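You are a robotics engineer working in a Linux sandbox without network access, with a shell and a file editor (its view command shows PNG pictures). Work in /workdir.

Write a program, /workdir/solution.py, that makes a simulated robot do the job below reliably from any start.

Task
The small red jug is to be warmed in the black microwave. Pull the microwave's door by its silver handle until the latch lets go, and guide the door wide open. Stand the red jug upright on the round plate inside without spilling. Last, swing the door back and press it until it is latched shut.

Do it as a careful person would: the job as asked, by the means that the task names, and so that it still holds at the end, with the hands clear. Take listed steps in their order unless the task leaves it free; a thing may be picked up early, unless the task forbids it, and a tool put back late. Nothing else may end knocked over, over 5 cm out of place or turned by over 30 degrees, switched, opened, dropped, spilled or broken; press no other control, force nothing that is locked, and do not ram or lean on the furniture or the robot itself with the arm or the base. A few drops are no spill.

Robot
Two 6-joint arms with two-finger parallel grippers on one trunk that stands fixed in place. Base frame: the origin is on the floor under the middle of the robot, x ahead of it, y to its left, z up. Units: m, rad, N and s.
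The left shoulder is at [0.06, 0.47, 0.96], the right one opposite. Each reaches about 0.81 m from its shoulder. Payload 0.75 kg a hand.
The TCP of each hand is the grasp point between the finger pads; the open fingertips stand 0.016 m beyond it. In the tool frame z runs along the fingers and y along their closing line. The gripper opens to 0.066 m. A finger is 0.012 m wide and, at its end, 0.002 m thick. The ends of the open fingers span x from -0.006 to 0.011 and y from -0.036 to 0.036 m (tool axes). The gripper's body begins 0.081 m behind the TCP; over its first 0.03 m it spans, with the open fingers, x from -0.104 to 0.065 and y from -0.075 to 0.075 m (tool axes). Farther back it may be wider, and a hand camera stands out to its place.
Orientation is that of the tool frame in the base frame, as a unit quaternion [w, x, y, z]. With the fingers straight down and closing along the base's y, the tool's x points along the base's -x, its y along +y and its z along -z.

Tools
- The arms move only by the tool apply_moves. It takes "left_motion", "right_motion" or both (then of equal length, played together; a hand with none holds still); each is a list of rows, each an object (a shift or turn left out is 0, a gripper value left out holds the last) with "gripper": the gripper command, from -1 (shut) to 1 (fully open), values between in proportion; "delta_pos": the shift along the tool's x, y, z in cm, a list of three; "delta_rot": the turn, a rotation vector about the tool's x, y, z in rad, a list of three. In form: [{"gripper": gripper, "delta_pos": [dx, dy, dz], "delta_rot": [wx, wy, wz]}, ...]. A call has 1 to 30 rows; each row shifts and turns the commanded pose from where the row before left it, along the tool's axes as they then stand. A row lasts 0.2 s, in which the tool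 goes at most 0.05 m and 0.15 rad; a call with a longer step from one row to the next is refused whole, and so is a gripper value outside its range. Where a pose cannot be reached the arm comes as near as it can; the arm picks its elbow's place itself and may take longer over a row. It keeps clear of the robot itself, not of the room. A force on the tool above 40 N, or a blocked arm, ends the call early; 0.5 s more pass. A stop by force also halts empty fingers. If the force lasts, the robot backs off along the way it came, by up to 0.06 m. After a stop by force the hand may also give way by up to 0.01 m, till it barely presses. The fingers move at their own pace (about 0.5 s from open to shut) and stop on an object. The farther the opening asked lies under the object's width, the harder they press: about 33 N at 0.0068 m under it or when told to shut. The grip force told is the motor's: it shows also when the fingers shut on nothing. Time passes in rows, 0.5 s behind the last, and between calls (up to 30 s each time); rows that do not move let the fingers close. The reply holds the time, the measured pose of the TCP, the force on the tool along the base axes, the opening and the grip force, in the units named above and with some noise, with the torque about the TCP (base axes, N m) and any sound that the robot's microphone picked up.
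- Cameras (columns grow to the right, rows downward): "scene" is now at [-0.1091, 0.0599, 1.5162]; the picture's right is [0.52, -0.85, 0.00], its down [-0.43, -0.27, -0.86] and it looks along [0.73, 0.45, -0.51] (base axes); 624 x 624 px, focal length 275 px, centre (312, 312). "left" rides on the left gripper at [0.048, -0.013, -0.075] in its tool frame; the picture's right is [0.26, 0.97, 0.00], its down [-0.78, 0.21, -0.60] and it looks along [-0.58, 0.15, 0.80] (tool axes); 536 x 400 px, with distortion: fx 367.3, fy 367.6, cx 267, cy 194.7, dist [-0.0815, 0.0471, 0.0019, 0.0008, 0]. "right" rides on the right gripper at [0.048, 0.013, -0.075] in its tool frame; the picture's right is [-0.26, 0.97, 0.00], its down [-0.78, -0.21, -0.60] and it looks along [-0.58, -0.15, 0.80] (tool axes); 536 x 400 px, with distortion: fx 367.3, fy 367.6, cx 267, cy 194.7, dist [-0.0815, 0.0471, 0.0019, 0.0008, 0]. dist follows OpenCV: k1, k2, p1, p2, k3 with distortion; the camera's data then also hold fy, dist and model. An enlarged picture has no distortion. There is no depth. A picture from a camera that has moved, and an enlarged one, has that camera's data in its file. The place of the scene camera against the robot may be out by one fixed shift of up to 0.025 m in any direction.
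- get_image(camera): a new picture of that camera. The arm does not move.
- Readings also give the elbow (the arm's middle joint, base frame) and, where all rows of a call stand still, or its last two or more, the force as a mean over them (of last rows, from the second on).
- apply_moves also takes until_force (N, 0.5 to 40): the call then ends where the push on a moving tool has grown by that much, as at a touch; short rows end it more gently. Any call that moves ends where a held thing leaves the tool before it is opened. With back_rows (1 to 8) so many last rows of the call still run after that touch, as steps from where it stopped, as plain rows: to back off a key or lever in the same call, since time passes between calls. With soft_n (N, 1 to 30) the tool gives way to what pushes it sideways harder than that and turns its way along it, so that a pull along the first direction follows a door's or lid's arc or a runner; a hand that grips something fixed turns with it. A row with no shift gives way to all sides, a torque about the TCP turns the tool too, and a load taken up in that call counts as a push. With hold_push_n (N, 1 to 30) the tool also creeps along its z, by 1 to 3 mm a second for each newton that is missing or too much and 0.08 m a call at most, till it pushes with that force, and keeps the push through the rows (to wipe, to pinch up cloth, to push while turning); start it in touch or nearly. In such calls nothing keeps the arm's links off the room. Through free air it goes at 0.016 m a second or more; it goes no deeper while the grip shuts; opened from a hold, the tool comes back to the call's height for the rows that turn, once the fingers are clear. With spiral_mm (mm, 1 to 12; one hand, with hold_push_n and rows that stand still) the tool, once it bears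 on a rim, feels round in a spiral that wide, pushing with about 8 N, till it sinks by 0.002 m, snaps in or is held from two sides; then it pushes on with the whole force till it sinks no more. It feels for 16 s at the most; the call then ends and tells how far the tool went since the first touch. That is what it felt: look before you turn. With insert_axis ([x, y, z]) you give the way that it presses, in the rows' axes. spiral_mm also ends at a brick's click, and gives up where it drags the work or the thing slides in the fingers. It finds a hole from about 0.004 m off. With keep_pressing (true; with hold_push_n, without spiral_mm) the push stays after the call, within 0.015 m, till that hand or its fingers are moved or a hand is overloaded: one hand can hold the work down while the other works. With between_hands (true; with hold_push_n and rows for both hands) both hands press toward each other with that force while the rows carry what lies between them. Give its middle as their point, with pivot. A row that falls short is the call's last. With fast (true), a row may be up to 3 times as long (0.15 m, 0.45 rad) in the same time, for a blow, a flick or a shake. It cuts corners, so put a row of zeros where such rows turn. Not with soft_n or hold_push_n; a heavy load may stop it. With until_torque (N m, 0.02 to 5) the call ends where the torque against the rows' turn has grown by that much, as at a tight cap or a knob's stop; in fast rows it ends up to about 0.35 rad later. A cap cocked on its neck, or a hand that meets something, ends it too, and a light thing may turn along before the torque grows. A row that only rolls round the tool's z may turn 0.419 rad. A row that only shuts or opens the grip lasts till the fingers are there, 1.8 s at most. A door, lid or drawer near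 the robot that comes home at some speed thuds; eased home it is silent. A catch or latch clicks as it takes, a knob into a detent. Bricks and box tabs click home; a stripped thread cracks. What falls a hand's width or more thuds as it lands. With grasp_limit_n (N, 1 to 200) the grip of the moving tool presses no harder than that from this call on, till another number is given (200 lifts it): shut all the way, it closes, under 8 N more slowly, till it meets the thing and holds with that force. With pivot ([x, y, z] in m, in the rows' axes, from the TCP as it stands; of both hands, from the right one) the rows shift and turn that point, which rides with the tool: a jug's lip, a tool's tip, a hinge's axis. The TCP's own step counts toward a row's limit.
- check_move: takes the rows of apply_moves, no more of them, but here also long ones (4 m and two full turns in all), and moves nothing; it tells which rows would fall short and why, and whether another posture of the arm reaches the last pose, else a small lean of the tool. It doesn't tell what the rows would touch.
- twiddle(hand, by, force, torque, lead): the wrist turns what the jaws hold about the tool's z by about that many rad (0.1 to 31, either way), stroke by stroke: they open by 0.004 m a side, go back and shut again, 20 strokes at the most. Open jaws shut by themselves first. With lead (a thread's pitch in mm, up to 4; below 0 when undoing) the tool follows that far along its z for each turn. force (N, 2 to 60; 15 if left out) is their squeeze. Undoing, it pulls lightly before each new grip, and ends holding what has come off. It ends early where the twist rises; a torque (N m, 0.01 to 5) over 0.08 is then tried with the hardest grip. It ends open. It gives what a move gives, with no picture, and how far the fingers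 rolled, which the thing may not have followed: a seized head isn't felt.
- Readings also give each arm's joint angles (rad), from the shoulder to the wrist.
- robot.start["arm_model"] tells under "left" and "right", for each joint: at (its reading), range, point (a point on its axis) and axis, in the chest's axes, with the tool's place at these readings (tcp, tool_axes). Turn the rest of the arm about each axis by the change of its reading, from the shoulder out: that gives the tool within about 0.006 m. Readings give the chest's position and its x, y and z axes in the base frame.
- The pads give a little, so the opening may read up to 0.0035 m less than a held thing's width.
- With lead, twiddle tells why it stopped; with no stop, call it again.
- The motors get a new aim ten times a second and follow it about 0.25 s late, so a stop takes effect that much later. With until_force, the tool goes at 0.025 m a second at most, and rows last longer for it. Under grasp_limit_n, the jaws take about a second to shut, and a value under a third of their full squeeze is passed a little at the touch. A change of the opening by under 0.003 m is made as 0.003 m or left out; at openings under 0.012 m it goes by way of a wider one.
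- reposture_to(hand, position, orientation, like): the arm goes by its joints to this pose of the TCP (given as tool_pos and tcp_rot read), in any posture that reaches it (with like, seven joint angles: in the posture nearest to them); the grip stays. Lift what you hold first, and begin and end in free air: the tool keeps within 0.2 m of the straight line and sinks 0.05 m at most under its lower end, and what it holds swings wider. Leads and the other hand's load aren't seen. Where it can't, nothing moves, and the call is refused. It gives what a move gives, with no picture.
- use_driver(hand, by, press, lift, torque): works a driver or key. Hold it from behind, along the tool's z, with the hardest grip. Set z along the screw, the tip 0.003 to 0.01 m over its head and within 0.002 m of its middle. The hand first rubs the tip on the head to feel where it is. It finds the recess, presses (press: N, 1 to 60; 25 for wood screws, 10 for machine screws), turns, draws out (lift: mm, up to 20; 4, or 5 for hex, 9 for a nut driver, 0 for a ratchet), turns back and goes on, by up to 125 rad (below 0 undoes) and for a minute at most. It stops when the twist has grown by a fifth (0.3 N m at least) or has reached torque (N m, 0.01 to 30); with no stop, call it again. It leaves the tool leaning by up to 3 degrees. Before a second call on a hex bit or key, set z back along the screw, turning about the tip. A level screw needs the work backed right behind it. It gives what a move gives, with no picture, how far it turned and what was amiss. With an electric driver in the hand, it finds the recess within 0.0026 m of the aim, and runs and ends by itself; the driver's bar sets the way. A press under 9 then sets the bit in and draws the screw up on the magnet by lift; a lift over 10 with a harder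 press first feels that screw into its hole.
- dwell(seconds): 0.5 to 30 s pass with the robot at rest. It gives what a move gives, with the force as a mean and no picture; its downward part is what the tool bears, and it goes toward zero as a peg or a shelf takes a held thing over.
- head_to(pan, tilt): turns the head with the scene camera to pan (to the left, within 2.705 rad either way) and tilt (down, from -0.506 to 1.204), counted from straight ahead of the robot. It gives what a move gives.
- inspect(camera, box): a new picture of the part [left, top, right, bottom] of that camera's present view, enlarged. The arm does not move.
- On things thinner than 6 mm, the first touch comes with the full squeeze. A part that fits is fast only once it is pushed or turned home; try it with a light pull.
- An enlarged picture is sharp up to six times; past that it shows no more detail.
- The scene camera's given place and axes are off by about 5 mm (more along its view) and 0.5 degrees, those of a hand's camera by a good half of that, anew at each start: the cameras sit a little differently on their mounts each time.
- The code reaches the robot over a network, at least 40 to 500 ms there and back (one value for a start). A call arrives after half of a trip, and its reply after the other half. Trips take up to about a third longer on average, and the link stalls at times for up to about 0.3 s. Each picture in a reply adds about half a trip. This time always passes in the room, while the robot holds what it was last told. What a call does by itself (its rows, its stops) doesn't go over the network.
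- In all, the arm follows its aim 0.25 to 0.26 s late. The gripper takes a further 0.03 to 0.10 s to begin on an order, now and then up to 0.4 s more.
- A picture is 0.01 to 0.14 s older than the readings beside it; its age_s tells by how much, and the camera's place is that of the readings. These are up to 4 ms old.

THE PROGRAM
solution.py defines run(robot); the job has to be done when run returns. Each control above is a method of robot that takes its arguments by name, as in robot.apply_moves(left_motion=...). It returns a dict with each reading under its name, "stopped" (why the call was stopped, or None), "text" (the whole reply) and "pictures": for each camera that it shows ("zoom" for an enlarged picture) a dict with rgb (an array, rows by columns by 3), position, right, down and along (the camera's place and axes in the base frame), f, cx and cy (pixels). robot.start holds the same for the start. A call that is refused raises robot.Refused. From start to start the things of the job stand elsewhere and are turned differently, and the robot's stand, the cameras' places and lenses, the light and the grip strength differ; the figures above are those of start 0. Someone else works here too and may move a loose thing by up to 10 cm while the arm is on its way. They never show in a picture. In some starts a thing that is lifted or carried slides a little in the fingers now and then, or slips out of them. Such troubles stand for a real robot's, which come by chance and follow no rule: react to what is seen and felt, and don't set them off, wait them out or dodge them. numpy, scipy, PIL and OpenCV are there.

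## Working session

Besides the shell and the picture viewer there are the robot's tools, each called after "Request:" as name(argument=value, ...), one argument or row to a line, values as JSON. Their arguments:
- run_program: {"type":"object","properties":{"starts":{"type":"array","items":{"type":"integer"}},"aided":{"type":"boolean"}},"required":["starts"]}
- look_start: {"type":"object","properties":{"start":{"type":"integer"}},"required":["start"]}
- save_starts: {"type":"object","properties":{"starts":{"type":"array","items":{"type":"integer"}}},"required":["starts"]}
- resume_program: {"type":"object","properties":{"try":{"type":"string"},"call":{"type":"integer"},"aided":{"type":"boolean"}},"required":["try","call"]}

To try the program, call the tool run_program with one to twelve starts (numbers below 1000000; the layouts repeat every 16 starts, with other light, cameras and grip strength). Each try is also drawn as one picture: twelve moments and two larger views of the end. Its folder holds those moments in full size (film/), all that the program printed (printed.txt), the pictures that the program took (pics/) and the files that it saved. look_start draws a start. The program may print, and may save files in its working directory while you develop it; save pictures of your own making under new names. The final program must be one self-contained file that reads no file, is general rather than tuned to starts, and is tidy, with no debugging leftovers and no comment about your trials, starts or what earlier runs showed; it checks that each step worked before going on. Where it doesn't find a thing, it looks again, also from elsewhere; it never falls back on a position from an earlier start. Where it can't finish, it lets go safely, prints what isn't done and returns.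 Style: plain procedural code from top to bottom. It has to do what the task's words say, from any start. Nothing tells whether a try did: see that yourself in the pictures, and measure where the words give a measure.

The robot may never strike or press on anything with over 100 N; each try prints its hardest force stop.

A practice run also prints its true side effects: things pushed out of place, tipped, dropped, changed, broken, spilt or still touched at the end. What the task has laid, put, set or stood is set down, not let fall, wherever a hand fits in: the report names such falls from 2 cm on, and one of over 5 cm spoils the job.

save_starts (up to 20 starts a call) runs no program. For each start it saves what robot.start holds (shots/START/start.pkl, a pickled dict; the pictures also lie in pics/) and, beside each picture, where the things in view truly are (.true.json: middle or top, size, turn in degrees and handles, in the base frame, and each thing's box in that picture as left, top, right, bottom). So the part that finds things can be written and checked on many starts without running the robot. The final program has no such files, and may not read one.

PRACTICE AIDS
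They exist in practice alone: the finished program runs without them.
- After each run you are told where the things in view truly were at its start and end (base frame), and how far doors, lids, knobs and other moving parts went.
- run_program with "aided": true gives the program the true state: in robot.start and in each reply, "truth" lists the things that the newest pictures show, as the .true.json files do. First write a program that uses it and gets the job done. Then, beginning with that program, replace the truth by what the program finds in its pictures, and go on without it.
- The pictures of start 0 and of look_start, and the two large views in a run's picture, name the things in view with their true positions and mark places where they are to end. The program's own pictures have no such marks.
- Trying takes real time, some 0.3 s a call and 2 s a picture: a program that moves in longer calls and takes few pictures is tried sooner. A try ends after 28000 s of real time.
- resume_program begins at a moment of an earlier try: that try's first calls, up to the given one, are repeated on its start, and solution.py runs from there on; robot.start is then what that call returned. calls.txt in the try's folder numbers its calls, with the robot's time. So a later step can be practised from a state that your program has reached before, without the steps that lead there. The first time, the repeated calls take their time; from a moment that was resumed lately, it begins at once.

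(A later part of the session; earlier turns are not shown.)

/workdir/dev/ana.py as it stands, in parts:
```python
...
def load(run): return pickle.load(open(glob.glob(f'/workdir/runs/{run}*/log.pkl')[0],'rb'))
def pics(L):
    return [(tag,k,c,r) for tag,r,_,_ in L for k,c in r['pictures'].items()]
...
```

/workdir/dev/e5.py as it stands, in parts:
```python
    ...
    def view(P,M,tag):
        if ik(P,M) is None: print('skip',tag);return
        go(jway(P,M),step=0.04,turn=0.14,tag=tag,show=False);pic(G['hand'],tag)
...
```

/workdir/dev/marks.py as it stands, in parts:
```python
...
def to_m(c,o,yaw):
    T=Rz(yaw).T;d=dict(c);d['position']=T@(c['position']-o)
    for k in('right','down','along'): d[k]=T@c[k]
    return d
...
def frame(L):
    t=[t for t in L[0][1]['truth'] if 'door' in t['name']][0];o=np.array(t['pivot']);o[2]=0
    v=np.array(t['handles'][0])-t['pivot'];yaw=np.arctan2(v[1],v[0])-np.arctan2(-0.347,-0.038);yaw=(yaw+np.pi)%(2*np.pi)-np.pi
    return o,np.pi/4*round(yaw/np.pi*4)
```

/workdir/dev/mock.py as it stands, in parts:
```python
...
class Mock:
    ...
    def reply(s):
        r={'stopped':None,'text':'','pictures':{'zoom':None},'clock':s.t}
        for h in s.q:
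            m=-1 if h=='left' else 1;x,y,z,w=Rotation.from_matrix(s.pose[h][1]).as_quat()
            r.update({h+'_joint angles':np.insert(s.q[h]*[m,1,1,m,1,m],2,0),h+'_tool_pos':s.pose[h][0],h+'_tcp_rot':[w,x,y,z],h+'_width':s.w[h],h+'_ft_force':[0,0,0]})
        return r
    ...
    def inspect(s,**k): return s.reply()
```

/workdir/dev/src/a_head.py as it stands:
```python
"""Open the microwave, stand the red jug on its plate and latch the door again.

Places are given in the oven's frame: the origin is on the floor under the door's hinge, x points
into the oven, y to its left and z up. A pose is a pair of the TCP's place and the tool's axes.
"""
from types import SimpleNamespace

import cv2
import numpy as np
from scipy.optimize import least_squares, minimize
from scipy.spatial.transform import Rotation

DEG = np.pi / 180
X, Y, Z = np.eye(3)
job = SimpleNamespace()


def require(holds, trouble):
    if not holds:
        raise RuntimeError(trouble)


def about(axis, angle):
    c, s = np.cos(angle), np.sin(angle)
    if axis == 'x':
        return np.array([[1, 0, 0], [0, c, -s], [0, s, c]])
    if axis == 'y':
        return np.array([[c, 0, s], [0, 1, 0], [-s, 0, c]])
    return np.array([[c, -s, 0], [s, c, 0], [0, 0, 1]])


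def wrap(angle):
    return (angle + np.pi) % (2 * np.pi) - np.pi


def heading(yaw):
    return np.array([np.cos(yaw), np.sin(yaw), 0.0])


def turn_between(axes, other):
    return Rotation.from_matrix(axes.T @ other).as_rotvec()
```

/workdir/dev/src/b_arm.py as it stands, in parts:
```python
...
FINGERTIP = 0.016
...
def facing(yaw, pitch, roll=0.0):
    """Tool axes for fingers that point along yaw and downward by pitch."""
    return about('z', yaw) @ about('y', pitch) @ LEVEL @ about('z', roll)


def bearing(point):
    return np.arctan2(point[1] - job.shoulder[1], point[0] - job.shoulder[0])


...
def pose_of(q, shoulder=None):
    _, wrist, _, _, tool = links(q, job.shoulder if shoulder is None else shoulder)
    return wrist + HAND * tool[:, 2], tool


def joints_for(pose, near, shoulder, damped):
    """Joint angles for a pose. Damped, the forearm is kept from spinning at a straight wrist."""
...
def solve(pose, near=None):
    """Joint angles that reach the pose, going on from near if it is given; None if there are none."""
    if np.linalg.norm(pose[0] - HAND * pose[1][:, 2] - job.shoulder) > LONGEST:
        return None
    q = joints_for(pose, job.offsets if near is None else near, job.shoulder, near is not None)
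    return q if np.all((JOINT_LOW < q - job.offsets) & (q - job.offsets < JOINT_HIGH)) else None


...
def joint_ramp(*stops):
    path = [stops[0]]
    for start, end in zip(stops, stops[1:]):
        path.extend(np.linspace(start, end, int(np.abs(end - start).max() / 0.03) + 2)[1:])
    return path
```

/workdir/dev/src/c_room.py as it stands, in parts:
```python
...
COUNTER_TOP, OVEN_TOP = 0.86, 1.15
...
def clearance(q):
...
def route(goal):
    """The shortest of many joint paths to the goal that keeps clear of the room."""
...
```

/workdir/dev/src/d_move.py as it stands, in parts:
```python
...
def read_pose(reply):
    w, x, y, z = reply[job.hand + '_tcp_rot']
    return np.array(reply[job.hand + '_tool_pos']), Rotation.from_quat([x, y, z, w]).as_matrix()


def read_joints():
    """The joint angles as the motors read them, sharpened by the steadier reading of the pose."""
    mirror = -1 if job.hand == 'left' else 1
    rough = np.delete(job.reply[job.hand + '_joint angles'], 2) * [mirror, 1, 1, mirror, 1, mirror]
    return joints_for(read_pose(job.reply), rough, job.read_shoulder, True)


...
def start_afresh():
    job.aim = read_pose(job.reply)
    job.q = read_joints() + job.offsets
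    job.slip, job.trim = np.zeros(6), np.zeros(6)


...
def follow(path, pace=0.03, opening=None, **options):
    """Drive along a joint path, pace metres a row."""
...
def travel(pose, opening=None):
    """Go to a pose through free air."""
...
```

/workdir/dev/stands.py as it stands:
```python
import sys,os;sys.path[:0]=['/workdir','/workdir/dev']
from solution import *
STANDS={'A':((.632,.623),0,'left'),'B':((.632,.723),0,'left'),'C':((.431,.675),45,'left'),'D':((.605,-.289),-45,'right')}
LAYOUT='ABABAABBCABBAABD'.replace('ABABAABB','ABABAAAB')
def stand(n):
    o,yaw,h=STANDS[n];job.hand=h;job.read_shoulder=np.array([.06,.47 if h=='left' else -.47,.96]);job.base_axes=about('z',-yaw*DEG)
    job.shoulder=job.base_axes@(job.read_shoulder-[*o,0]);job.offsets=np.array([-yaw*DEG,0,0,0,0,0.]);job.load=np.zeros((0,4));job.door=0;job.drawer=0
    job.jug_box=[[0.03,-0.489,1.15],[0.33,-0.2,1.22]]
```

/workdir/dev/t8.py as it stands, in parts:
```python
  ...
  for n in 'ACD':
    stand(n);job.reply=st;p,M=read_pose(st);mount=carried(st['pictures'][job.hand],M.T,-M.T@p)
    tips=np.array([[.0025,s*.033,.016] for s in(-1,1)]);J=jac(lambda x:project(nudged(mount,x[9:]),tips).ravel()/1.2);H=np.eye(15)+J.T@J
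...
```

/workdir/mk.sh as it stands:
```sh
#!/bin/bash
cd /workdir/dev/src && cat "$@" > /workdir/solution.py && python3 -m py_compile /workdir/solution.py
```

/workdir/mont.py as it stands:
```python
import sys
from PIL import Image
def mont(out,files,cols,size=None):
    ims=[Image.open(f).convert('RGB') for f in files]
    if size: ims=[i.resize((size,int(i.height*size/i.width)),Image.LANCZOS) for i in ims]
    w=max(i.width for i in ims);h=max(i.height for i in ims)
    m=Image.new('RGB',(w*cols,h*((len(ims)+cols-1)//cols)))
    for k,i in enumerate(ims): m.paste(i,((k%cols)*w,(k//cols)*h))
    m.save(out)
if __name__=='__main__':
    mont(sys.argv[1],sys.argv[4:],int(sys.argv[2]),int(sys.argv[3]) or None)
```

```bash
cd /workdir/dev/src
cat > e_see.py <<'E'


# ---------------------------------------------------------------- pictures

def project(cam, points):
    d = np.asarray(points, float) - cam['position']
    depth = np.maximum(d @ cam['along'], 1e-3)
    x, y = d @ cam['right'] / depth, d @ cam['down'] / depth
    if 'dist' in cam:
        k1, k2, p1, p2, _ = cam['dist']
        r2 = np.minimum(x * x + y * y, 2.0)
        gain = 1 + k1 * r2 + k2 * r2 * r2
        x, y = (x * gain + 2 * p1 * x * y + p2 * (r2 + 2 * x * x),
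                y * gain + 2 * p2 * x * y + p1 * (r2 + 2 * y * y))
    return np.stack([cam['cx'] + cam['f'] * x, cam['cy'] + cam.get('fy', cam['f']) * y], -1)


def point_at(cam, pixel, height):
    ray = cam['along'] + ((pixel[0] - cam['cx']) * cam['right'] + (pixel[1] - cam['cy']) * cam['down']) / cam['f']
    return cam['position'] + ray * (height - cam['position'][2]) / ray[2]


def carried(cam, shift, turn):
    axes = {key: turn @ cam[key] for key in ('right', 'down', 'along')}
    return {**cam, **axes, 'position': turn @ cam['position'] + shift}


def nudged(cam, change):
    turn = Rotation.from_rotvec(change[3:]).as_matrix()
    return carried(cam, cam['position'] - turn @ cam['position'] + change[:3], turn)


def relative(cam, pose):
    return carried(cam, -pose[0] @ pose[1], pose[1].T)


def frame_between(cam, same):
    """The shift and turn that carry a camera to where the other one is."""
    turn = sum(np.outer(same[key], cam[key]) for key in ('right', 'down', 'along'))
    return same['position'] - turn @ cam['position'], turn


def hand_picture():
    """A picture of the hand's camera, with the joint readings it was taken at and its true place."""
    cam = job.robot.get_image(camera=job.hand)['pictures'][job.hand]
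    q = joints_for(frame_between(job.mount, cam), read_joints(), job.read_shoulder, True)
    return {**cam, 'q': q, **carried(job.lens, *pose_of(q + job.offsets)), 'rgb': cam['rgb']}


def scene_zoom(cam, point, half):
    """The scene camera's enlarged picture round a point, which is given in cam's frame."""
    u, v = np.clip(project(cam, point), half, np.array(cam['rgb'].shape[1::-1]) - half).astype(int).tolist()
    return job.robot.inspect(camera='scene', box=[u - half, v - half, u + half, v + half])['pictures']['zoom']


def oven_zoom(point, half):
    return carried(scene_zoom(job.scene, point, half), *job.scene_frame)


def flat_view(cam, centre, across, down, half_size):
    """The picture of a plane, one pixel for each step across and down. Also, what of it is in view."""
    a, b = np.meshgrid(*(np.arange(-half, half + 1) for half in half_size))
    pixels = (project(cam, centre + a[..., None] * across + b[..., None] * down) - 0.5).astype(np.float32)
    inside = np.all((pixels > 0) & (pixels < np.array(cam['rgb'].shape[1::-1]) - 1), axis=2)
    return cv2.remap(cam['rgb'], pixels, None, cv2.INTER_LINEAR, None, cv2.BORDER_REPLICATE), inside


def peak(score):
    """The best score, and its place from the middle to a fraction of a pixel."""
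    row, col = np.unravel_index(np.argmax(score), score.shape)
    if not (0 < row < score.shape[0] - 1 and 0 < col < score.shape[1] - 1):
        return -1.0, np.zeros(2)
    near = np.array([score[row, col - 1:col + 2], score[row - 1:row + 2, col]])
    fraction = 0.5 * (near[:, 0] - near[:, 2]) / np.minimum(near @ [1, -2, 1], -1e-9)
    return score[row, col], fraction + [col - score.shape[1] // 2, row - score.shape[0] // 2]


def edge_directions(picture):
    smooth = cv2.GaussianBlur(picture.astype(np.float32), (0, 0), 1.0)
    gx, gy = (np.atleast_3d(cv2.Sobel(smooth, -1, *order)) / 8 for order in ((1, 0), (0, 1)))
    strength = (gx * gx + gy * gy).mean(2, keepdims=True)
    return np.dstack([(gx * gx - gy * gy).mean(2), (2 * gx * gy).mean(2)]) / (strength + 4)


def find_outline(cam, outline, centre, across, down, reach, turns=(0.0,)):
    """Where a line drawing (in mm, along across and down) fits the edges best: score, place, turn."""
    half = np.abs(outline).max(0).astype(int) * 2 + 4
    stencil = np.zeros((*(2 * half[::-1] + 1), 2), np.float32)
    for start, end in zip(2 * outline + half, 2 * outline[1:] + half):
        angle = 2 * np.arctan2(*(end - start)[::-1])
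        cv2.line(stencil, np.rint(start).astype(int), np.rint(end).astype(int), (-np.cos(angle), -np.sin(angle)))
    length = np.linalg.norm(stencil, axis=2).sum()
    stencil, found = cv2.GaussianBlur(stencil, (0, 0), 1.0), []
    for turn in turns:
        steps = 0.0005 * about('z', -turn)[:2, :2] @ [across, down]
        picture, inside = flat_view(cam, centre, *steps, half + 2 * np.array(reach))
        score, at = peak(cv2.matchTemplate(edge_directions(picture) * inside[..., None], stencil, cv2.TM_CCORR))
        found.append((score / length, centre + at @ steps, turn))
    return max(found, key=lambda fit: fit[0])
E
cat > f_oven.py <<'E'


# ---------------------------------------------------------------- where the oven and the hand truly are

MARKS = {'clock': np.array([0, -0.4297, 1.1103]), 'time': np.array([0, -0.4312, 1.0696]),
         'keys': np.array([0, -0.4308, 0.9314]), 'logo': np.array([0, -0.1794, 0.8984])}
# Places of the TCP with yaw, pitch and roll in degrees, from which the hand's camera sees the lettering.
VIEWS = [(-0.23, -0.43, 1.02, 5, 35, 0), (-0.28, -0.36, 1.04, -10, 45, 0), (-0.16, -0.18, 1.08, -50, 60, 0),
         (-0.14, -0.54, 0.97, 40, 30, 0), (-0.2, -0.54, 1.21, 15, 25, -80), (-0.16, -0.35, 1.04, -30, 45, 0),
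         (-0.14, -0.44, 1.1, 5, 60, 0), (-0.14, -0.35, 0.93, -40, 10, 0), (-0.2, -0.34, 1.13, 5, 70, 40),
         (-0.24, -0.16, 1.04, 10, 15, 80), (-0.23, -0.44, 0.98, 35, 30, 40), (-0.12, -0.44, 1.06, 45, 30, 40),
         (-0.23, -0.33, 0.93, -45, 25, -40)]
# How far off the six joints, the shoulder's place and the camera's mount are likely to be.
LIKELY = np.r_[np.radians([3, 0.4, 0.5, 2, 1.5, 1.5]), 0.015, 0.015, 0.002, [0.004] * 3, [0.005] * 3]


def lettering(name):
    """The look of a mark on the oven's front, a pixel to the millimetre."""
    half_w, half_h = {'clock': (36, 15), 'time': (18, 10), 'keys': (38, 9), 'logo': (40, 11)}[name]
    x, y = np.meshgrid(np.arange(-half_w, half_w + 1.0), np.arange(-half_h, half_h + 1.0))

    def bar(at, w, h):
        return np.clip(w + 0.5 - abs(x - at), 0, 1) * np.clip(h + 0.5 - abs(y), 0, 1)

    zeros = sum((np.hypot((x - at) / 7.5, y / 11) < 1) * (np.hypot((x - at) / 3, y / 7.5) > 1) for at in (-22, 7, 23))
    ink = {'clock': zeros + bar(-7.5, 2, 8) * (abs(y) > 2), 'time': bar(0, 9.5, 3),
           'keys': bar(-22, 6.5, 2) + bar(22, 9, 2.5), 'logo': bar(0, 32, 4)}[name]
    return cv2.GaussianBlur(ink.astype(np.float32), (0, 0), 1.2)


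def find_mark(cam, name, reach):
    """The pixel at which a mark shows, or None."""
    ink = lettering(name)
    half = np.array(ink.shape[::-1]) // 2
    picture, _ = flat_view(cam, MARKS[name], -0.001 * Y, -0.001 * Z, half + reach)
    white = cv2.GaussianBlur(picture.min(2).astype(np.float32), (0, 0), 1.2)
    grain = np.random.default_rng(0).normal(0, 2, white.shape).astype(np.float32)
    score, at = peak(cv2.matchTemplate(white + grain, ink, cv2.TM_CCOEFF_NORMED))
    place = MARKS[name] - 0.001 * np.array([0, *at])
    whole = flat_view(cam, place, -0.001 * Y, -0.001 * Z, half - 3)[1].all()
    return project(cam, place) if whole and score > (0.85 if name == 'logo' else 0.75) else None


def mark_misses(cam, seen):
    places = np.array([MARKS[name] for name in seen])
    grain = np.hypot(0.0005 * cam['f'] / np.linalg.norm(places - cam['position'], axis=1), 0.4)
    return ((project(cam, places) - list(seen.values())) / grain[:, None]).ravel()


def find_marks(cam, likely):
    """The marks that a picture shows, the camera's place as they tell it, and how badly they agree."""
    fitted, seen, cost = cam, {}, np.inf
    for name, reach in (('clock', 70), ('time', 7), ('keys', 25), ('logo', 35), *((name, 4) for name in MARKS)):
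        seen[name] = find_mark(fitted, name, reach)
        if seen[name] is None:
            del seen[name]
        if 'clock' not in seen:
            return {}, cam, np.inf
        fit = least_squares(lambda x: np.r_[mark_misses(nudged(cam, x * likely), seen), x], np.zeros(6))
        fitted, cost = nudged(cam, fit.x * likely), fit.cost
    return seen, fitted, cost


def spot_oven(scene):
    """The shift and turn from the scene camera's given frame to the oven's, found by its lit clock."""
    red, green, blue = cv2.split(scene['rgb'].astype(np.float32))
    glow = cv2.GaussianBlur(np.clip(np.minimum(green, blue) - red, 0, 80) * (blue > 120), (0, 0), 4)
    for _ in range(3):
        pixel = cv2.minMaxLoc(glow)[3]
        cv2.circle(glow, pixel, 30, 0, -1)
        clock = point_at(scene, pixel, MARKS['clock'][2])
        zoom, fits = scene_zoom(scene, clock - 0.08 * Z, 125), []
        for yaw in np.arctan2(clock[1], clock[0]) + np.arange(-50, 51, 10) * DEG:
            cam = carried(zoom, MARKS['clock'] - about('z', -yaw) @ clock, about('z', -yaw))
            seen, fitted, cost = find_marks(cam, np.array([0.1, 0.1, 0.012, 0.008, 0.008, 0.15]))
            if len(seen) == 4 and cost < 25:
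                fits.append((cost, frame_between(zoom, fitted)))
        if fits:
            return min(fits, key=lambda fit: fit[0])[1]
    return None


def take_arm(hand):
    job.hand = hand
    job.read_shoulder = np.array([0.06, 0.47 if hand == 'left' else -0.47, 0.96])
    job.shoulder, job.offsets = job.read_shoulder, np.zeros(6)
    job.lens = job.mount = relative({**job.robot.start['pictures'][hand], 'rgb': None}, read_pose(job.robot.start))
    start_afresh()


def find_oven():
    """Fold both arms out of the view, find the oven and take the arm that is nearer to it."""
    for hand, waist in (('left', 1.2), ('right', -1.2)):
        take_arm(hand)
        folded = np.array([waist, -0.6, 1.5, 0, 1.9, 0])
        follow(joint_ramp(job.q, np.r_[job.q[0], folded[1:]], folded), 0.04, 0.066)
    pan, tilt = job.reply['head pan, tilt']
    for turn, nod in ((0, 0), (0.25, 0.1), (-0.25, 0.1), (0.9, 0), (-0.9, 0)):
        job.robot.head_to(pan=pan + turn, tilt=tilt + nod)
        scene = job.robot.get_image(camera='scene')['pictures']['scene']
        job.scene_frame = spot_oven(scene)
        if job.scene_frame is not None:
            break
    require(job.scene_frame is not None, "the microwave wasn't found")
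    shift, turn = job.scene_frame
    job.scene = carried(scene, shift, turn)
    take_arm('left' if (MARKS['logo'] - shift) @ turn[:, 1] > 0 else 'right')
    job.offsets[0] = np.arctan2(turn[1, 0], turn[0, 0])
    job.base_axes = about('z', job.offsets[0])
    job.shoulder = np.r_[(turn @ job.read_shoulder + shift)[:2], job.read_shoulder[2]]
    start_afresh()


def find_fingertips(cam):
    """Pairs of the open fingers' tips, in the tool's axes, and the pixels at which they show."""
    cam, tips = {**job.mount, 'rgb': cam['rgb']}, []
    for side in (-1, 1):
        tip = np.array([0.0025, 0.033 * side, FINGERTIP])
        slant = abs(tip[1] - cam['position'][1]) / 0.065
        score, place, _ = find_outline(cam, np.array([[11, -2], [0.5, -5], [0, 5], [9 * slant, 14]]),
                                       tip, side * Y, -X, (10, 10))
        if score > 0.6:
            tips.append((tip, project(cam, place)))
    return tips


def calibrate():
    """Fit the errors of the joints and of the hand's camera to its views of the fingers and the oven."""
    first, views, tips, errors = np.r_[job.offsets, job.shoulder, np.zeros(6)], [], [], np.zeros(15)

    def misses(errors):
        offsets, shoulder, change = np.split(first + errors * LIKELY, [6, 9])
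        lens = nudged(job.mount, change)
        return np.concatenate([mark_misses(carried(lens, *pose_of(q + offsets, shoulder)), seen) for q, seen in views]
                              + [(project(lens, tip) - pixel) / 1.2 for tip, pixel in tips] + [errors])

    for *place, yaw, pitch, roll in VIEWS:
        pose = np.array(place), facing(yaw * DEG, pitch * DEG, roll * DEG)
        q = solve(pose)
        if len(views) == 6 or q is None or abs(q[4]) < 0.35 or abs(q[3]) > 1.25 or clearance(q) < 0.04:
            continue
        require(follow(route(q), 0.04), 'the arm was stopped on its way')
        cam = hand_picture()
        seen, _, cost = find_marks(cam, np.array([0.015] * 3 + [0.04] * 3))
        trace('view', place, list(seen), cost, cam=cam, seen=seen)
        if len(seen) < 2 or cost > 15:
            continue
        views.append((cam['q'], seen))
        errors = adopt(first, least_squares(misses, errors).x)
    require(len(views) >= 3, "the hand's camera didn't see the microwave's front")
    for yaw, pitch in ((0, 20), (-20, 15), (20, 25)):
        yaw = bearing([0.3, -0.3]) + yaw * DEG
        place = job.shoulder + 0.45 * heading(yaw) + 0.36 * Z
        travel((place, facing(yaw, pitch * DEG)))
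        cam = hand_picture()
        tips += find_fingertips(cam)
        trace('tips', len(tips), cam=cam)
        if len({tip[1] for tip, _ in tips}) == 2:
            break
    fit = least_squares(misses, errors, loss='soft_l1', f_scale=2)
    adopt(first, fit.x)
    trace('calibrated', fit.cost, np.degrees(fit.x[:6] * LIKELY[:6]), job.shoulder, fit.x[9:] * LIKELY[9:], fit.fun.round(1))
    require(len(tips) >= 2 and fit.cost < 100, "the pictures of the hand's camera don't agree")


def adopt(first, errors):
    offsets, job.shoulder, change = np.split(first + errors * LIKELY, [6, 9])
    job.q, job.offsets, job.lens = job.q + offsets - job.offsets, offsets, nudged(job.mount, change)
    return errors
E
cat > x_log.py <<'E'


import pickle, base64, zlib
np.set_printoptions(precision=4, suppress=True, linewidth=250)
LOG = []
def trace(tag, *shown, **more):
    LOG.append(dict(tag=tag, shown=shown, clock=job.reply.get('clock'), truth=job.reply.get('truth'), **more))
    open('trace.txt', 'a').write(' '.join(['%.0f' % job.reply.get('clock', 0), tag] + [('%.4g' % s if isinstance(s, float) else str(s)) for s in shown]) + '\n')
def snapshot(tag):
    state = {k: v for k, v in vars(job).items() if k not in ('robot', 'reply')}
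    state['scene'] = {**job.scene, 'rgb': np.zeros((624, 624, 0))}
    pickle.dump(state, open('state_%s.pkl' % tag, 'wb'))
    trace('snapshot ' + tag)
def dump():
    pickle.dump(LOG, open('log.pkl', 'wb'))
def begin(robot):
    job.robot, job.reply, job.heard = robot, robot.start, ''
    job.door, job.drawer, job.load = 0.0, 0.0, np.zeros((0, 4))
    job.jug_box = [[0.0, -0.489, OVEN_TOP], [0.36, 0.0, 1.22]]
E
cat > r1.py <<'E'
def run(robot):
    begin(robot)
    try:
        find_oven(); trace('oven', job.shoulder, job.offsets, job.scene['position'])
        calibrate()
        snapshot('cal')
        trace('jug', cam=oven_zoom(np.array([0.17,-0.3,1.18]), 70))
    finally:
        dump()
E
cd /workdir; ./mk.sh a_head.py b_arm.py c_room.py d_move.py e_see.py f_oven.py x_log.py r1.py
cat > dev/t9.py <<'E'
from stands import *
import solution as S,pickle,time
from marks import load,pics,frame
print([k for k in pickle.load(open('/workdir/shots/0/start.pkl','rb'))])
for s in (16,17,18,21,22,24,27,31):
    L=load(f'010_start{s}');st=L[0][1];h='left' if s!=31 else 'right';job.robot=SimpleNamespace(start=st);job.reply=st;take_arm(h)
    P=pics(L);cam=[x for x in P if x[0] in('j1','j2')][-1][2]
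    zoom=[x for x in P if x[0]=='front'][0][2];S.scene_zoom=lambda *a:zoom
    t=time.time();f=spot_oven(st['pictures']['scene']);o,yaw=frame(L)
    print(s,time.time()-t,None if f is None else (np.degrees(Rotation.from_matrix(f[1]@about('z',yaw)).as_rotvec()),f[1]@job.read_shoulder+f[0]-about('z',-yaw)@(job.read_shoulder-o)))
    c={**job.mount,'rgb':cam['rgb']}
    for side in(-1,1):
        tip=np.array([0.0025,0.033*side,FINGERTIP]);slant=abs(tip[1]-c['position'][1])/.065
        sc,pl,_=find_outline(c,np.array([[11,-2],[0.5,-5],[0,5],[9*slant,14]]),tip,side*Y,-X,(10,10));print('   ',round(sc,2),(pl-tip)*1000)
E
cd dev; python3 t9.py
```

```text
['stopped', 'text', 'clock', 'left_tool_pos', 'left_tcp_rot', 'left_ft_force', 'left_moment', 'left_width', 'left_grip_force', 'left_joint angles', 'left_elbow', 'right_tool_pos', 'right_tcp_rot', 'right_ft_force', 'right_moment', 'right_width', 'right_grip_force', 'right_joint angles', 'right_elbow', 'chest position', 'chest axes', 'head pan, tilt', 'pictures', 'arm_model']
16 0.11600255966186523 (array([ 0.0005, -0.134 , -0.1887]), array([ 0.0204,  0.0084, -0.0007]))
    0.92 [2.0882 0.9293 0.    ]
    0.88 [ 2.5923 -1.3239  0.    ]
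17 0.165818452835083 (array([ 0.2963,  0.2274, -0.8285]), array([-0.0131,  0.0104, -0.0049]))
    0.91 [ 0.2379 -1.5934  0.    ]
    0.9 [ 0.5382 -2.1223  0.    ]
18 0.1365664005279541 None
    0.92 [-0.4592  0.9215  0.    ]
    0.89 [-0.0936  0.3149  0.    ]
21 0.1368727684020996 None
    0.9 [ 4.2888 -3.5072  0.    ]
    0.83 [4.1673 3.9603 0.    ]
22 0.1368567943572998 None
    0.81 [6.1776 1.3497 0.    ]
    0.88 [6.3291 0.4569 0.    ]
24 0.08431577682495117 (array([-0.109 ,  0.134 ,  0.6031]), array([ 0.0042, -0.0061, -0.0059]))
    0.91 [3.7167 2.0406 0.    ]
    0.85 [3.7883 2.2903 0.    ]
27 0.1567528247833252 (array([ 0.108 ,  0.2256, -0.0017]), array([-0.012 ,  0.0036, -0.0106]))
    0.9 [-0.9185 -4.1394  0.    ]
    0.9 [-0.5393 -5.5613  0.    ]
31 0.140122652053833 None
    0.91 [-2.3664 -1.2402  0.    ]
    0.91 [-2.3617 -1.2508  0.    ]
```

Request:
run_program(
  starts=[21,17,24,31],
  aided=true,
)

```text
start 21: the program crashed; ended at 23 s after 27 calls; force stops 0; side effects: none; picture: runs/016_start21/film.png
truly, at the start (base frame, m): microwave door middle [0.646, 0.436, 1.011], turned to 0.0 degrees (shut 0.0, open 100.0); starter culture jug middle [0.833, 0.187, 1.183], turned 143.0 degrees; microwave time dial middle [0.621, 0.192, 1.017], turned to -0.0 degrees (shut 0.0, open 330.0); microwave stop button middle [0.63, 0.214, 0.909], slid to -0.0 (shut 0.0, open 0.002); microwave start button middle [0.63, 0.17, 0.909], slid to -0.0 (shut 0.0, open 0.002)
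truly, at the end (base frame, m): microwave door middle [0.646, 0.436, 1.011], turned to 0.0 degrees (shut 0.0, open 100.0); starter culture jug middle [0.833, 0.187, 1.183], turned 143.0 degrees
truly, parts that move: microwave door turns from 0 (shut) to 100 (open) degrees: 0 at the start, 0 to 0 on the way, 0 at the end; microwave time dial turns from 0 (shut) to 330 (open) degrees: -0 at the start, -0 to -0 on the way, -0 at the end; microwave stop button slides from 0 (shut) to 2 (open) mm: -0 at the start, -0 to -0 on the way, -0 at the end; microwave start button slides from 0 (shut) to 2 (open) mm: -0 at the start, -0 to -0 on the way, -0 at the end
Traceback (most recent call last):
  File "solution.py", line 603, in run
    find_oven(); trace('oven', job.shoulder, job.offsets, job.scene['position'])
    ~~~~~~~~~^^
  File "solution.py", line 515, in find_oven
    require(job.scene_frame is not None, "the microwave wasn't found")
    ~~~~~~~^^^^^^^^^^^^^^^^^^^^^^^^^^^^^^^^^^^^^^^^^^^^^^^^^^^^^^^^^^^
  File "solution.py", line 20, in require
    raise RuntimeError(trouble)
RuntimeError: the microwave wasn't found

start 17: the program ran to its end; ended at 48 s after 25 calls; force stops 0; side effects: none; picture: runs/016_start17/film.png
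truly, at the start (base frame, m): microwave door middle [0.646, 0.536, 1.011], turned to 0.0 degrees (shut 0.0, open 100.0); starter culture jug middle [0.854, 0.368, 1.183], turned -21.0 degrees; microwave time dial middle [0.621, 0.292, 1.017], turned to -0.0 degrees (shut 0.0, open 330.0); microwave stop button middle [0.63, 0.314, 0.909], slid to -0.0 (shut 0.0, open 0.002); microwave start button middle [0.63, 0.27, 0.909], slid to -0.0 (shut 0.0, open 0.002)
truly, at the end (base frame, m): microwave door middle [0.646, 0.536, 1.011], turned to 0.0 degrees (shut 0.0, open 100.0); starter culture jug middle [0.854, 0.368, 1.183], turned -21.0 degrees; microwave time dial middle [0.621, 0.292, 1.017], turned to -0.0 degrees (shut 0.0, open 330.0)
truly, parts that move: microwave door turns from 0 (shut) to 100 (open) degrees: 0 at the start, 0 to 0 on the way, 0 at the end; microwave time dial turns from 0 (shut) to 330 (open) degrees: -0 at the start, -0 to -0 on the way, -0 at the end; microwave stop button slides from 0 (shut) to 2 (open) mm: -0 at the start, -0 to -0 on the way, -0 at the end; microwave start button slides from 0 (shut) to 2 (open) mm: -0 at the start, -0 to -0 on the way, -0 at the end; rice cooker heat dial turns from 210 (shut) to 0 (open) degrees: 210 at the start, 210 to 210 on the way, 210 at the end; microwave turntable turns from 0 (shut) to 90 (open) degrees: 0 at the start, 0 to 0 on the way, 0 at the end; second sideboard drawer slides from 0 (shut) to 320 (open) mm: 0 at the start, 0 to 0 on the way, 0 at the end; first sideboard drawer slides from 0 (shut) to 320 (open) mm: 0 at the start, 0 to 0 on the way, 0 at the end

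start 24: the program ran to its end; ended at 41 s after 26 calls; force stops 0; side effects: none; picture: runs/016_start24/film.png
truly, at the start (base frame, m): microwave door middle [0.573, 0.553, 1.011], turned to 0.0 degrees (shut 0.0, open 100.0); starter culture jug middle [0.724, 0.496, 1.183], turned 109.0 degrees
truly, at the end (base frame, m): microwave door middle [0.573, 0.553, 1.011], turned to 0.0 degrees (shut 0.0, open 100.0); starter culture jug middle [0.724, 0.496, 1.183], turned 109.0 degrees; book middle [0.783, 0.778, 1.589], turned -46.0 degrees; microwave time dial middle [0.728, 0.362, 1.017], turned to -0.0 degrees (shut 0.0, open 330.0)
truly, parts that move: microwave door turns from 0 (shut) to 100 (open) degrees: 0 at the start, 0 to 0 on the way, 0 at the end; microwave time dial turns from 0 (shut) to 330 (open) degrees: -0 at the start, -0 to -0 on the way, -0 at the end; microwave stop button slides from 0 (shut) to 2 (open) mm: -0 at the start, -0 to -0 on the way, -0 at the end; microwave start button slides from 0 (shut) to 2 (open) mm: -0 at the start, -0 to -0 on the way, -0 at the end; microwave turntable turns from 0 (shut) to 90 (open) degrees: 0 at the start, 0 to 0 on the way, 0 at the end; first sideboard drawer slides from 0 (shut) to 320 (open) mm: 0 at the start, 0 to 0 on the way, 0 at the end; rice cooker heat dial turns from 210 (shut) to 0 (open) degrees: 210 at the start, 210 to 210 on the way, 210 at the end

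start 31: the program crashed; ended at 18 s after 27 calls; force stops 0; side effects: none; picture: runs/016_start31/film.png
truly, at the start (base frame, m): microwave door middle [0.482, -0.431, 1.011], turned to 0.0 degrees (shut 0.0, open 100.0); starter culture jug middle [0.425, -0.621, 1.183], turned 41.0 degrees; microwave plate top [0.604, -0.565, 0.912], turned -135.0 degrees; microwave time dial middle [0.291, -0.586, 1.017], turned to -0.0 degrees (shut 0.0, open 330.0); microwave stop button middle [0.313, -0.577, 0.909], slid to -0.0 (shut 0.0, open 0.002); microwave start button middle [0.282, -0.608, 0.909], slid to -0.0 (shut 0.0, open 0.002); microwave turntable middle [0.604, -0.565, 0.908], turned to 0.0 degrees (shut 0.0, open 90.0)
truly, at the end (base frame, m): microwave door middle [0.482, -0.431, 1.011], turned to 0.0 degrees (shut 0.0, open 100.0); starter culture jug middle [0.425, -0.621, 1.183], turned 41.0 degrees; microwave time dial middle [0.291, -0.586, 1.017], turned to -0.0 degrees (shut 0.0, open 330.0); rice cooker lid middle [0.227, -0.962, 1.075], turned -135.0 degrees; rice cooker heat dial middle [0.135, -0.87, 0.912], turned to 210.0 degrees (shut 210.0, open 0.0)
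truly, parts that move: microwave door turns from 0 (shut) to 100 (open) degrees: 0 at the start, 0 to 0 on the way, 0 at the end; microwave time dial turns from 0 (shut) to 330 (open) degrees: -0 at the start, -0 to -0 on the way, -0 at the end; microwave stop button slides from 0 (shut) to 2 (open) mm: -0 at the start, -0 to -0 on the way, -0 at the end; microwave start button slides from 0 (shut) to 2 (open) mm: -0 at the start, -0 to -0 on the way, -0 at the end; microwave turntable turns from 0 (shut) to 90 (open) degrees: 0 at the start, 0 to 0 on the way, 0 at the end; rice cooker heat dial turns from 210 (shut) to 0 (open) degrees: 210 at the start, 210 to 210 on the way, 210 at the end
Traceback (most recent call last):
  File "solution.py", line 603, in run
    find_oven(); trace('oven', job.shoulder, job.offsets, job.scene['position'])
    ~~~~~~~~~^^
  File "solution.py", line 515, in find_oven
    require(job.scene_frame is not None, "the microwave wasn't found")
    ~~~~~~~^^^^^^^^^^^^^^^^^^^^^^^^^^^^^^^^^^^^^^^^^^^^^^^^^^^^^^^^^^^
  File "solution.py", line 20, in require
    raise RuntimeError(trouble)
RuntimeError: the microwave wasn't found
```

```bash
cd /workdir; for d in $(ls -d runs/016_*); do echo $d; cut -c1-700 $d/trace.txt; done
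```

```text
runs/016_start17
8 oven [-0.5851 -0.2425  0.96  ] [-0.0143  0.      0.      0.      0.      0.    ] [-0.7701 -0.6335  1.5156]
16 view [-0.23, -0.43, 1.02] ['clock', 'time', 'keys', 'logo'] 0.9433
19 view [-0.28, -0.36, 1.04] ['clock', 'time', 'keys', 'logo'] 0.2276
23 view [-0.16, -0.18, 1.08] ['clock', 'time', 'logo'] 0.2135
28 view [-0.14, -0.54, 0.97] ['clock', 'time', 'keys', 'logo'] 0.05822
32 view [-0.2, -0.54, 1.21] ['clock', 'time', 'keys', 'logo'] 0.1012
38 view [-0.16, -0.35, 1.04] ['clock', 'time', 'keys'] 0.07869
46 tips 2
46 calibrated 10.14 [ 0.5516  0.0369  0.1874  1.2661 -2.2079 -1.3112] [-0.5784 -0.2541  0.9612] [ 0.0003  0.0018 -0.0025  0.0042  0.0041 -0.0007] [ 0.1  0.1 -0.3 -0.1  0.4 -0.2 -0.3 -0.2  0.5  0.5 -0.   0.   0.5 -0.1  0.6 -0.   0.   1.2 -0.4  0.1  0.9 -0.4 -0.5 -0.2  0.  -0.2 -0.1 -0.6 -0.5  0.1 -1.  -0.4 -0.4 -0.   0.1  0.1  0.8  0.1 -0.3  0.2 -0.8 -0.4 -0.4 -0.6  2.5  0.7 -1.   0.2  0.2
  0.1  0.4  0.6 -1.5 -0.9  0.4 -0.8  0.6  0.1  0.4 -0.6  0.8  0.8 -0.1]
46 snapshot cal
46 jug
runs/016_start21
runs/016_start24
6 oven [-0.4028  0.111   0.96  ] [-0.7745  0.      0.      0.      0.      0.    ] [-0.819  -0.0857  1.5067]
14 view [-0.23, -0.43, 1.02] ['clock', 'time', 'keys', 'logo'] 1.356
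15 view [-0.28, -0.36, 1.04] ['clock', 'time', 'keys', 'logo'] 0.06609
17 view [-0.16, -0.18, 1.08] [] inf
19 view [-0.16, -0.35, 1.04] ['clock', 'time', 'keys'] 0.2177
22 view [-0.14, -0.35, 0.93] ['clock', 'time', 'keys'] 0.1217
26 view [-0.2, -0.34, 1.13] ['clock', 'time', 'keys', 'logo'] 0.1133
29 view [-0.24, -0.16, 1.04] [] inf
34 view [-0.23, -0.33, 0.93] ['clock', 'time', 'keys'] 0.05672
40 tips 2
40 calibrated 7.625 [-0.6442  0.1233  0.0073  0.2982  0.639   2.939 ] [-0.406   0.1159  0.9605] [-0.0035 -0.0016 -0.0011  0.0062  0.0027  0.0015] [-0.3  0.1 -0.3 -0.1  0.  -0.4  0.2 -0.2 -0.3  0.5 -0.6  0.4 -0.1  0.2 -0.1 -0.2  0.9  0.2 -0.  -0.4  0.4 -0.7  1.1  0.   0.3 -0.   0.2  0.2  0.4  0.5 -0.3 -0.  -0.1 -0.3  0.2  0.3 -0.3  0.1 -0.6 -0.2 -0.1 -0.7  0.8  0.5 -1.6 -0.1 -0.2  0.3  0.
  0.1  0.4  2.  -0.2  0.3  0.2 -0.9 -0.4 -0.3  1.2  0.5  0.3]
40 snapshot cal
40 jug
runs/016_start31cut: runs/016_start21/trace.txt: No such file or directory
cut: runs/016_start31/trace.txt: No such file or directory
```

```bash
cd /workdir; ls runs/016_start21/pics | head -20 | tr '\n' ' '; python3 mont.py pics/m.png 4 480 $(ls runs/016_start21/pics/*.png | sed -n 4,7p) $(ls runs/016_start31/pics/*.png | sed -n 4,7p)
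```

```text
000_left.json 000_left.png 000_right.json 000_right.png 000_scene.json 000_scene.png 005_scene.json 005_scene.png 006_zoom.json 006_zoom.png 007_zoom.json 007_zoom.png 008_zoom.json 008_zoom.png 010_scene.json 010_scene.png 011_zoom.json 011_zoom.png 012_zoom.json 012_zoom.png 
```

View /workdir/pics/m.png

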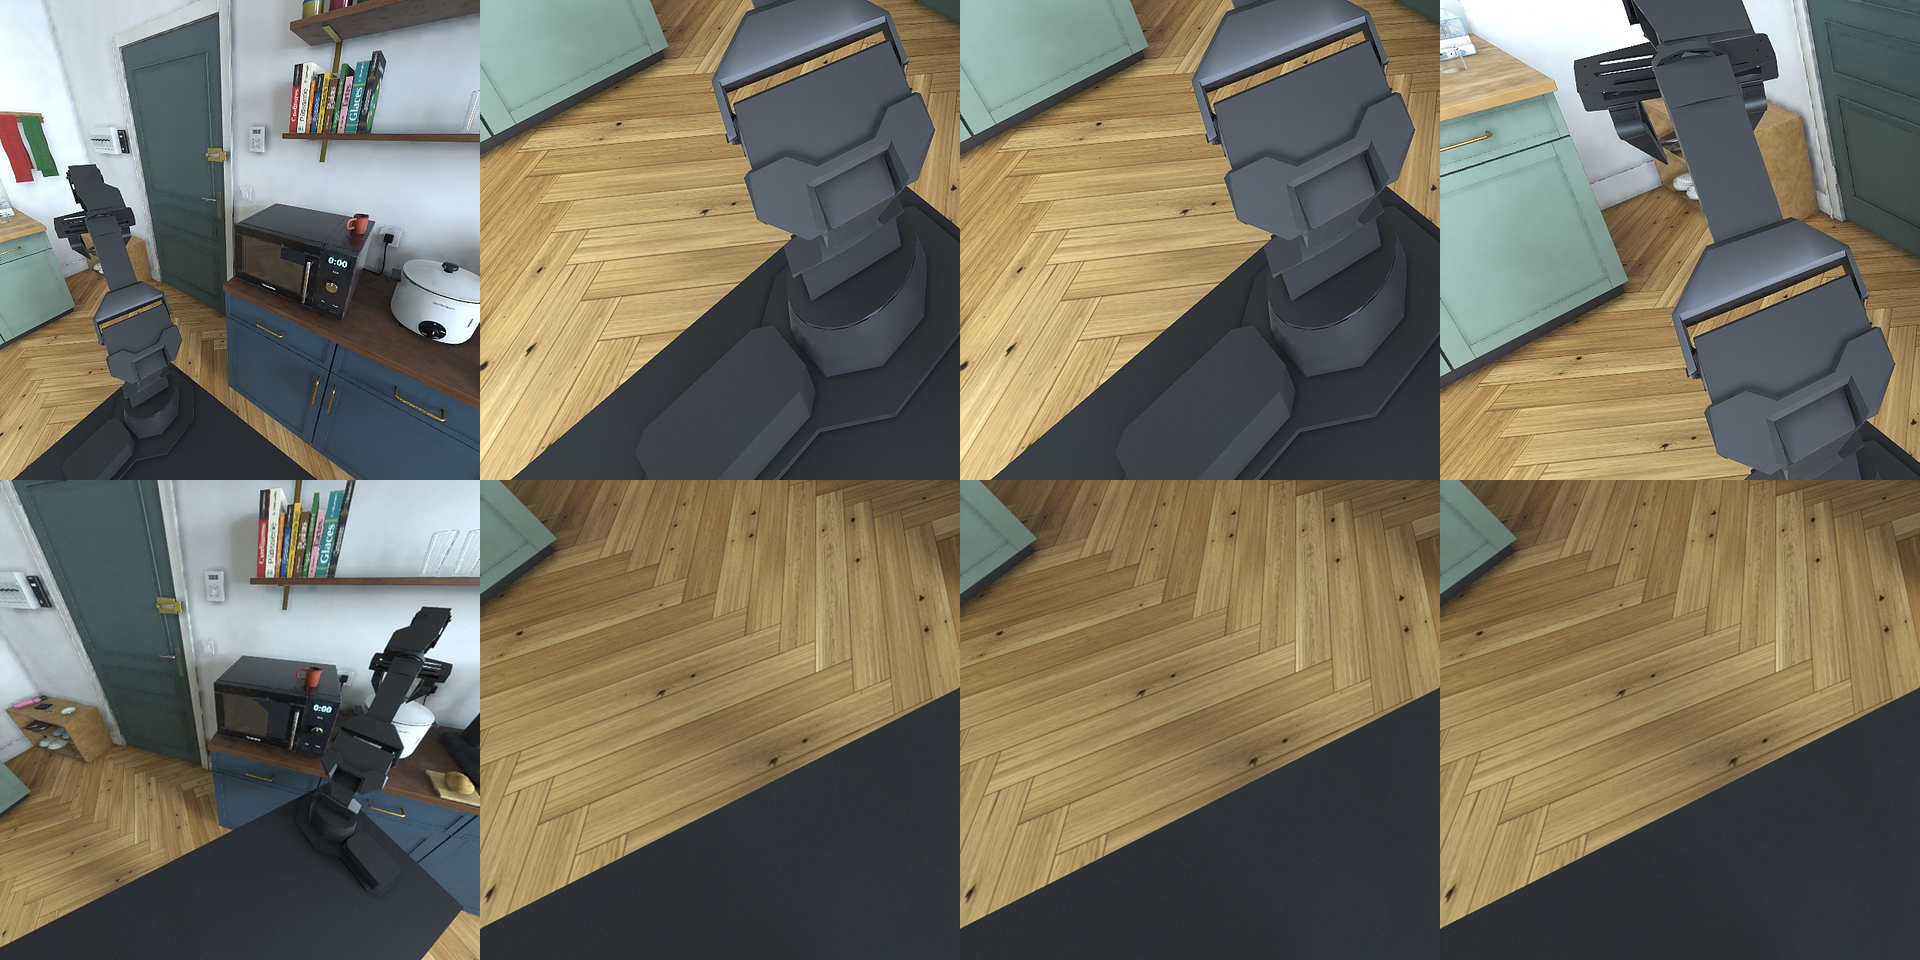

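```bash
cd /workdir; cat > dev/t10.py <<'E'
import cv2,numpy as np,glob,json
for f in sorted(glob.glob('/workdir/shots/*/pics/000_scene.png')+glob.glob('/workdir/runs/016*/pics/00[4-6]_scene.png')+glob.glob('/workdir/runs/010*/pics/000_scene.png')):
    im=cv2.imread(f)[...,::-1].astype(np.float32);red,green,blue=cv2.split(im)
    cyan=np.clip(np.minimum(green,blue)-red,0,None)
    dark=cv2.blur((im.max(2)<110).astype(np.float32),(31,31))
    glow=cv2.GaussianBlur(cyan*(blue>150),(0,0),4)*dark**2
    out=[]
    for _ in range(3):
        _,v,_,p=cv2.minMaxLoc(glow);cv2.circle(glow,p,30,0,-1);out.append((round(v,1),p))
    t=f.replace('.png','.true.json');box=None
    try: box=[x['box'] for x in json.load(open(t))['things'] if 'time dial' in x['name']]
    except Exception: pass
    print(f[9:30],out,box)
E
python3 dev/t10.py
```

```text
runs/010_start16/pics [(14.4, (449, 353)), (2.7, (501, 35)), (1.5, (602, 0))] None
runs/010_start17/pics [(11.3, (457, 323)), (1.6, (501, 71)), (1.0, (490, 133))] None
runs/010_start18/pics [(5.1, (391, 272)), (0.9, (418, 0)), (0.5, (430, 54))] None
runs/010_start21/pics [(10.6, (430, 338)), (4.3, (580, 442)), (2.8, (174, 184))] None
runs/010_start22/pics [(12.0, (454, 306)), (3.6, (581, 405)), (2.2, (116, 240))] None
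runs/010_start24/pics [(24.4, (300, 270)), (1.2, (234, 70)), (0.9, (239, 121))] None
runs/010_start27/pics [(6.3, (430, 345)), (1.2, (623, 1)), (1.1, (451, 182))] None
runs/010_start31/pics [(14.2, (425, 298)), (4.8, (563, 353)), (3.4, (501, 339))] None
runs/016_start17/pics [(11.4, (457, 323)), (1.6, (501, 71)), (0.9, (490, 133))] None
runs/016_start21/pics [(10.6, (430, 338)), (4.3, (580, 442)), (3.3, (101, 271))] None
runs/016_start24/pics [(23.5, (300, 270)), (1.2, (234, 70)), (1.0, (239, 117))] None
runs/016_start31/pics [(14.0, (425, 298)), (6.9, (461, 424)), (4.3, (525, 356))] None
shots/0/pics/000_scen [(10.8, (413, 305)), (1.7, (438, 74)), (1.0, (428, 130))] [[396, 324, 411, 339]]
shots/1/pics/000_scen [(11.2, (396, 289)), (1.2, (428, 58)), (0.5, (419, 114))] []
shots/10/pics/000_sce [(19.2, (385, 324)), (1.1, (400, 183)), (0.8, (407, 141))] [[372, 341, 385, 353]]
shots/11/pics/000_sce [(7.7, (436, 277)), (0.8, (495, 24)), (0.6, (505, 61))] [[415, 298, 431, 312]]
shots/12/pics/000_sce [(21.7, (398, 238)), (2.4, (451, 29)), (1.6, (459, 0))] [[389, 259, 403, 272]]
shots/13/pics/000_sce [(10.5, (419, 286)), (1.8, (462, 49)), (1.4, (450, 108))] [[402, 305, 416, 319]]
shots/14/pics/000_sce [(5.8, (384, 275)), (1.1, (411, 104)), (1.0, (420, 45))] []
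shots/15/pics/000_sce [(11.0, (377, 250)), (0.3, (363, 28)), (0.2, (305, 24))] [[361, 271, 375, 286]]
shots/2/pics/000_scen [(12.6, (442, 244)), (1.4, (501, 14)), (0.9, (543, 332))] [[418, 264, 434, 279]]
shots/3/pics/000_scen [(24.8, (389, 343)), (1.1, (403, 203)), (1.0, (408, 165))] [[377, 360, 390, 372]]
shots/4/pics/000_scen [(7.7, (396, 307)), (0.9, (408, 72)), (0.7, (403, 125))] [[379, 328, 394, 344]]
shots/5/pics/000_scen [(8.8, (380, 246)), (1.1, (397, 61)), (0.9, (407, 13))] [[365, 266, 379, 279]]
shots/6/pics/000_scen [(6.7, (465, 279)), (0.1, (541, 29)), (0.1, (526, 3))] [[440, 301, 458, 318]]
shots/7/pics/000_scen [(30.5, (445, 296)), (1.6, (497, 132)), (1.1, (516, 72))] [[427, 314, 442, 327]]
shots/8/pics/000_scen [(23.3, (351, 270)), (1.0, (307, 127)), (0.9, (499, 238))] []
shots/9/pics/000_scen [(9.3, (409, 338)), (0.7, (442, 33)), (0.7, (428, 128))] [[393, 357, 408, 371]]
```

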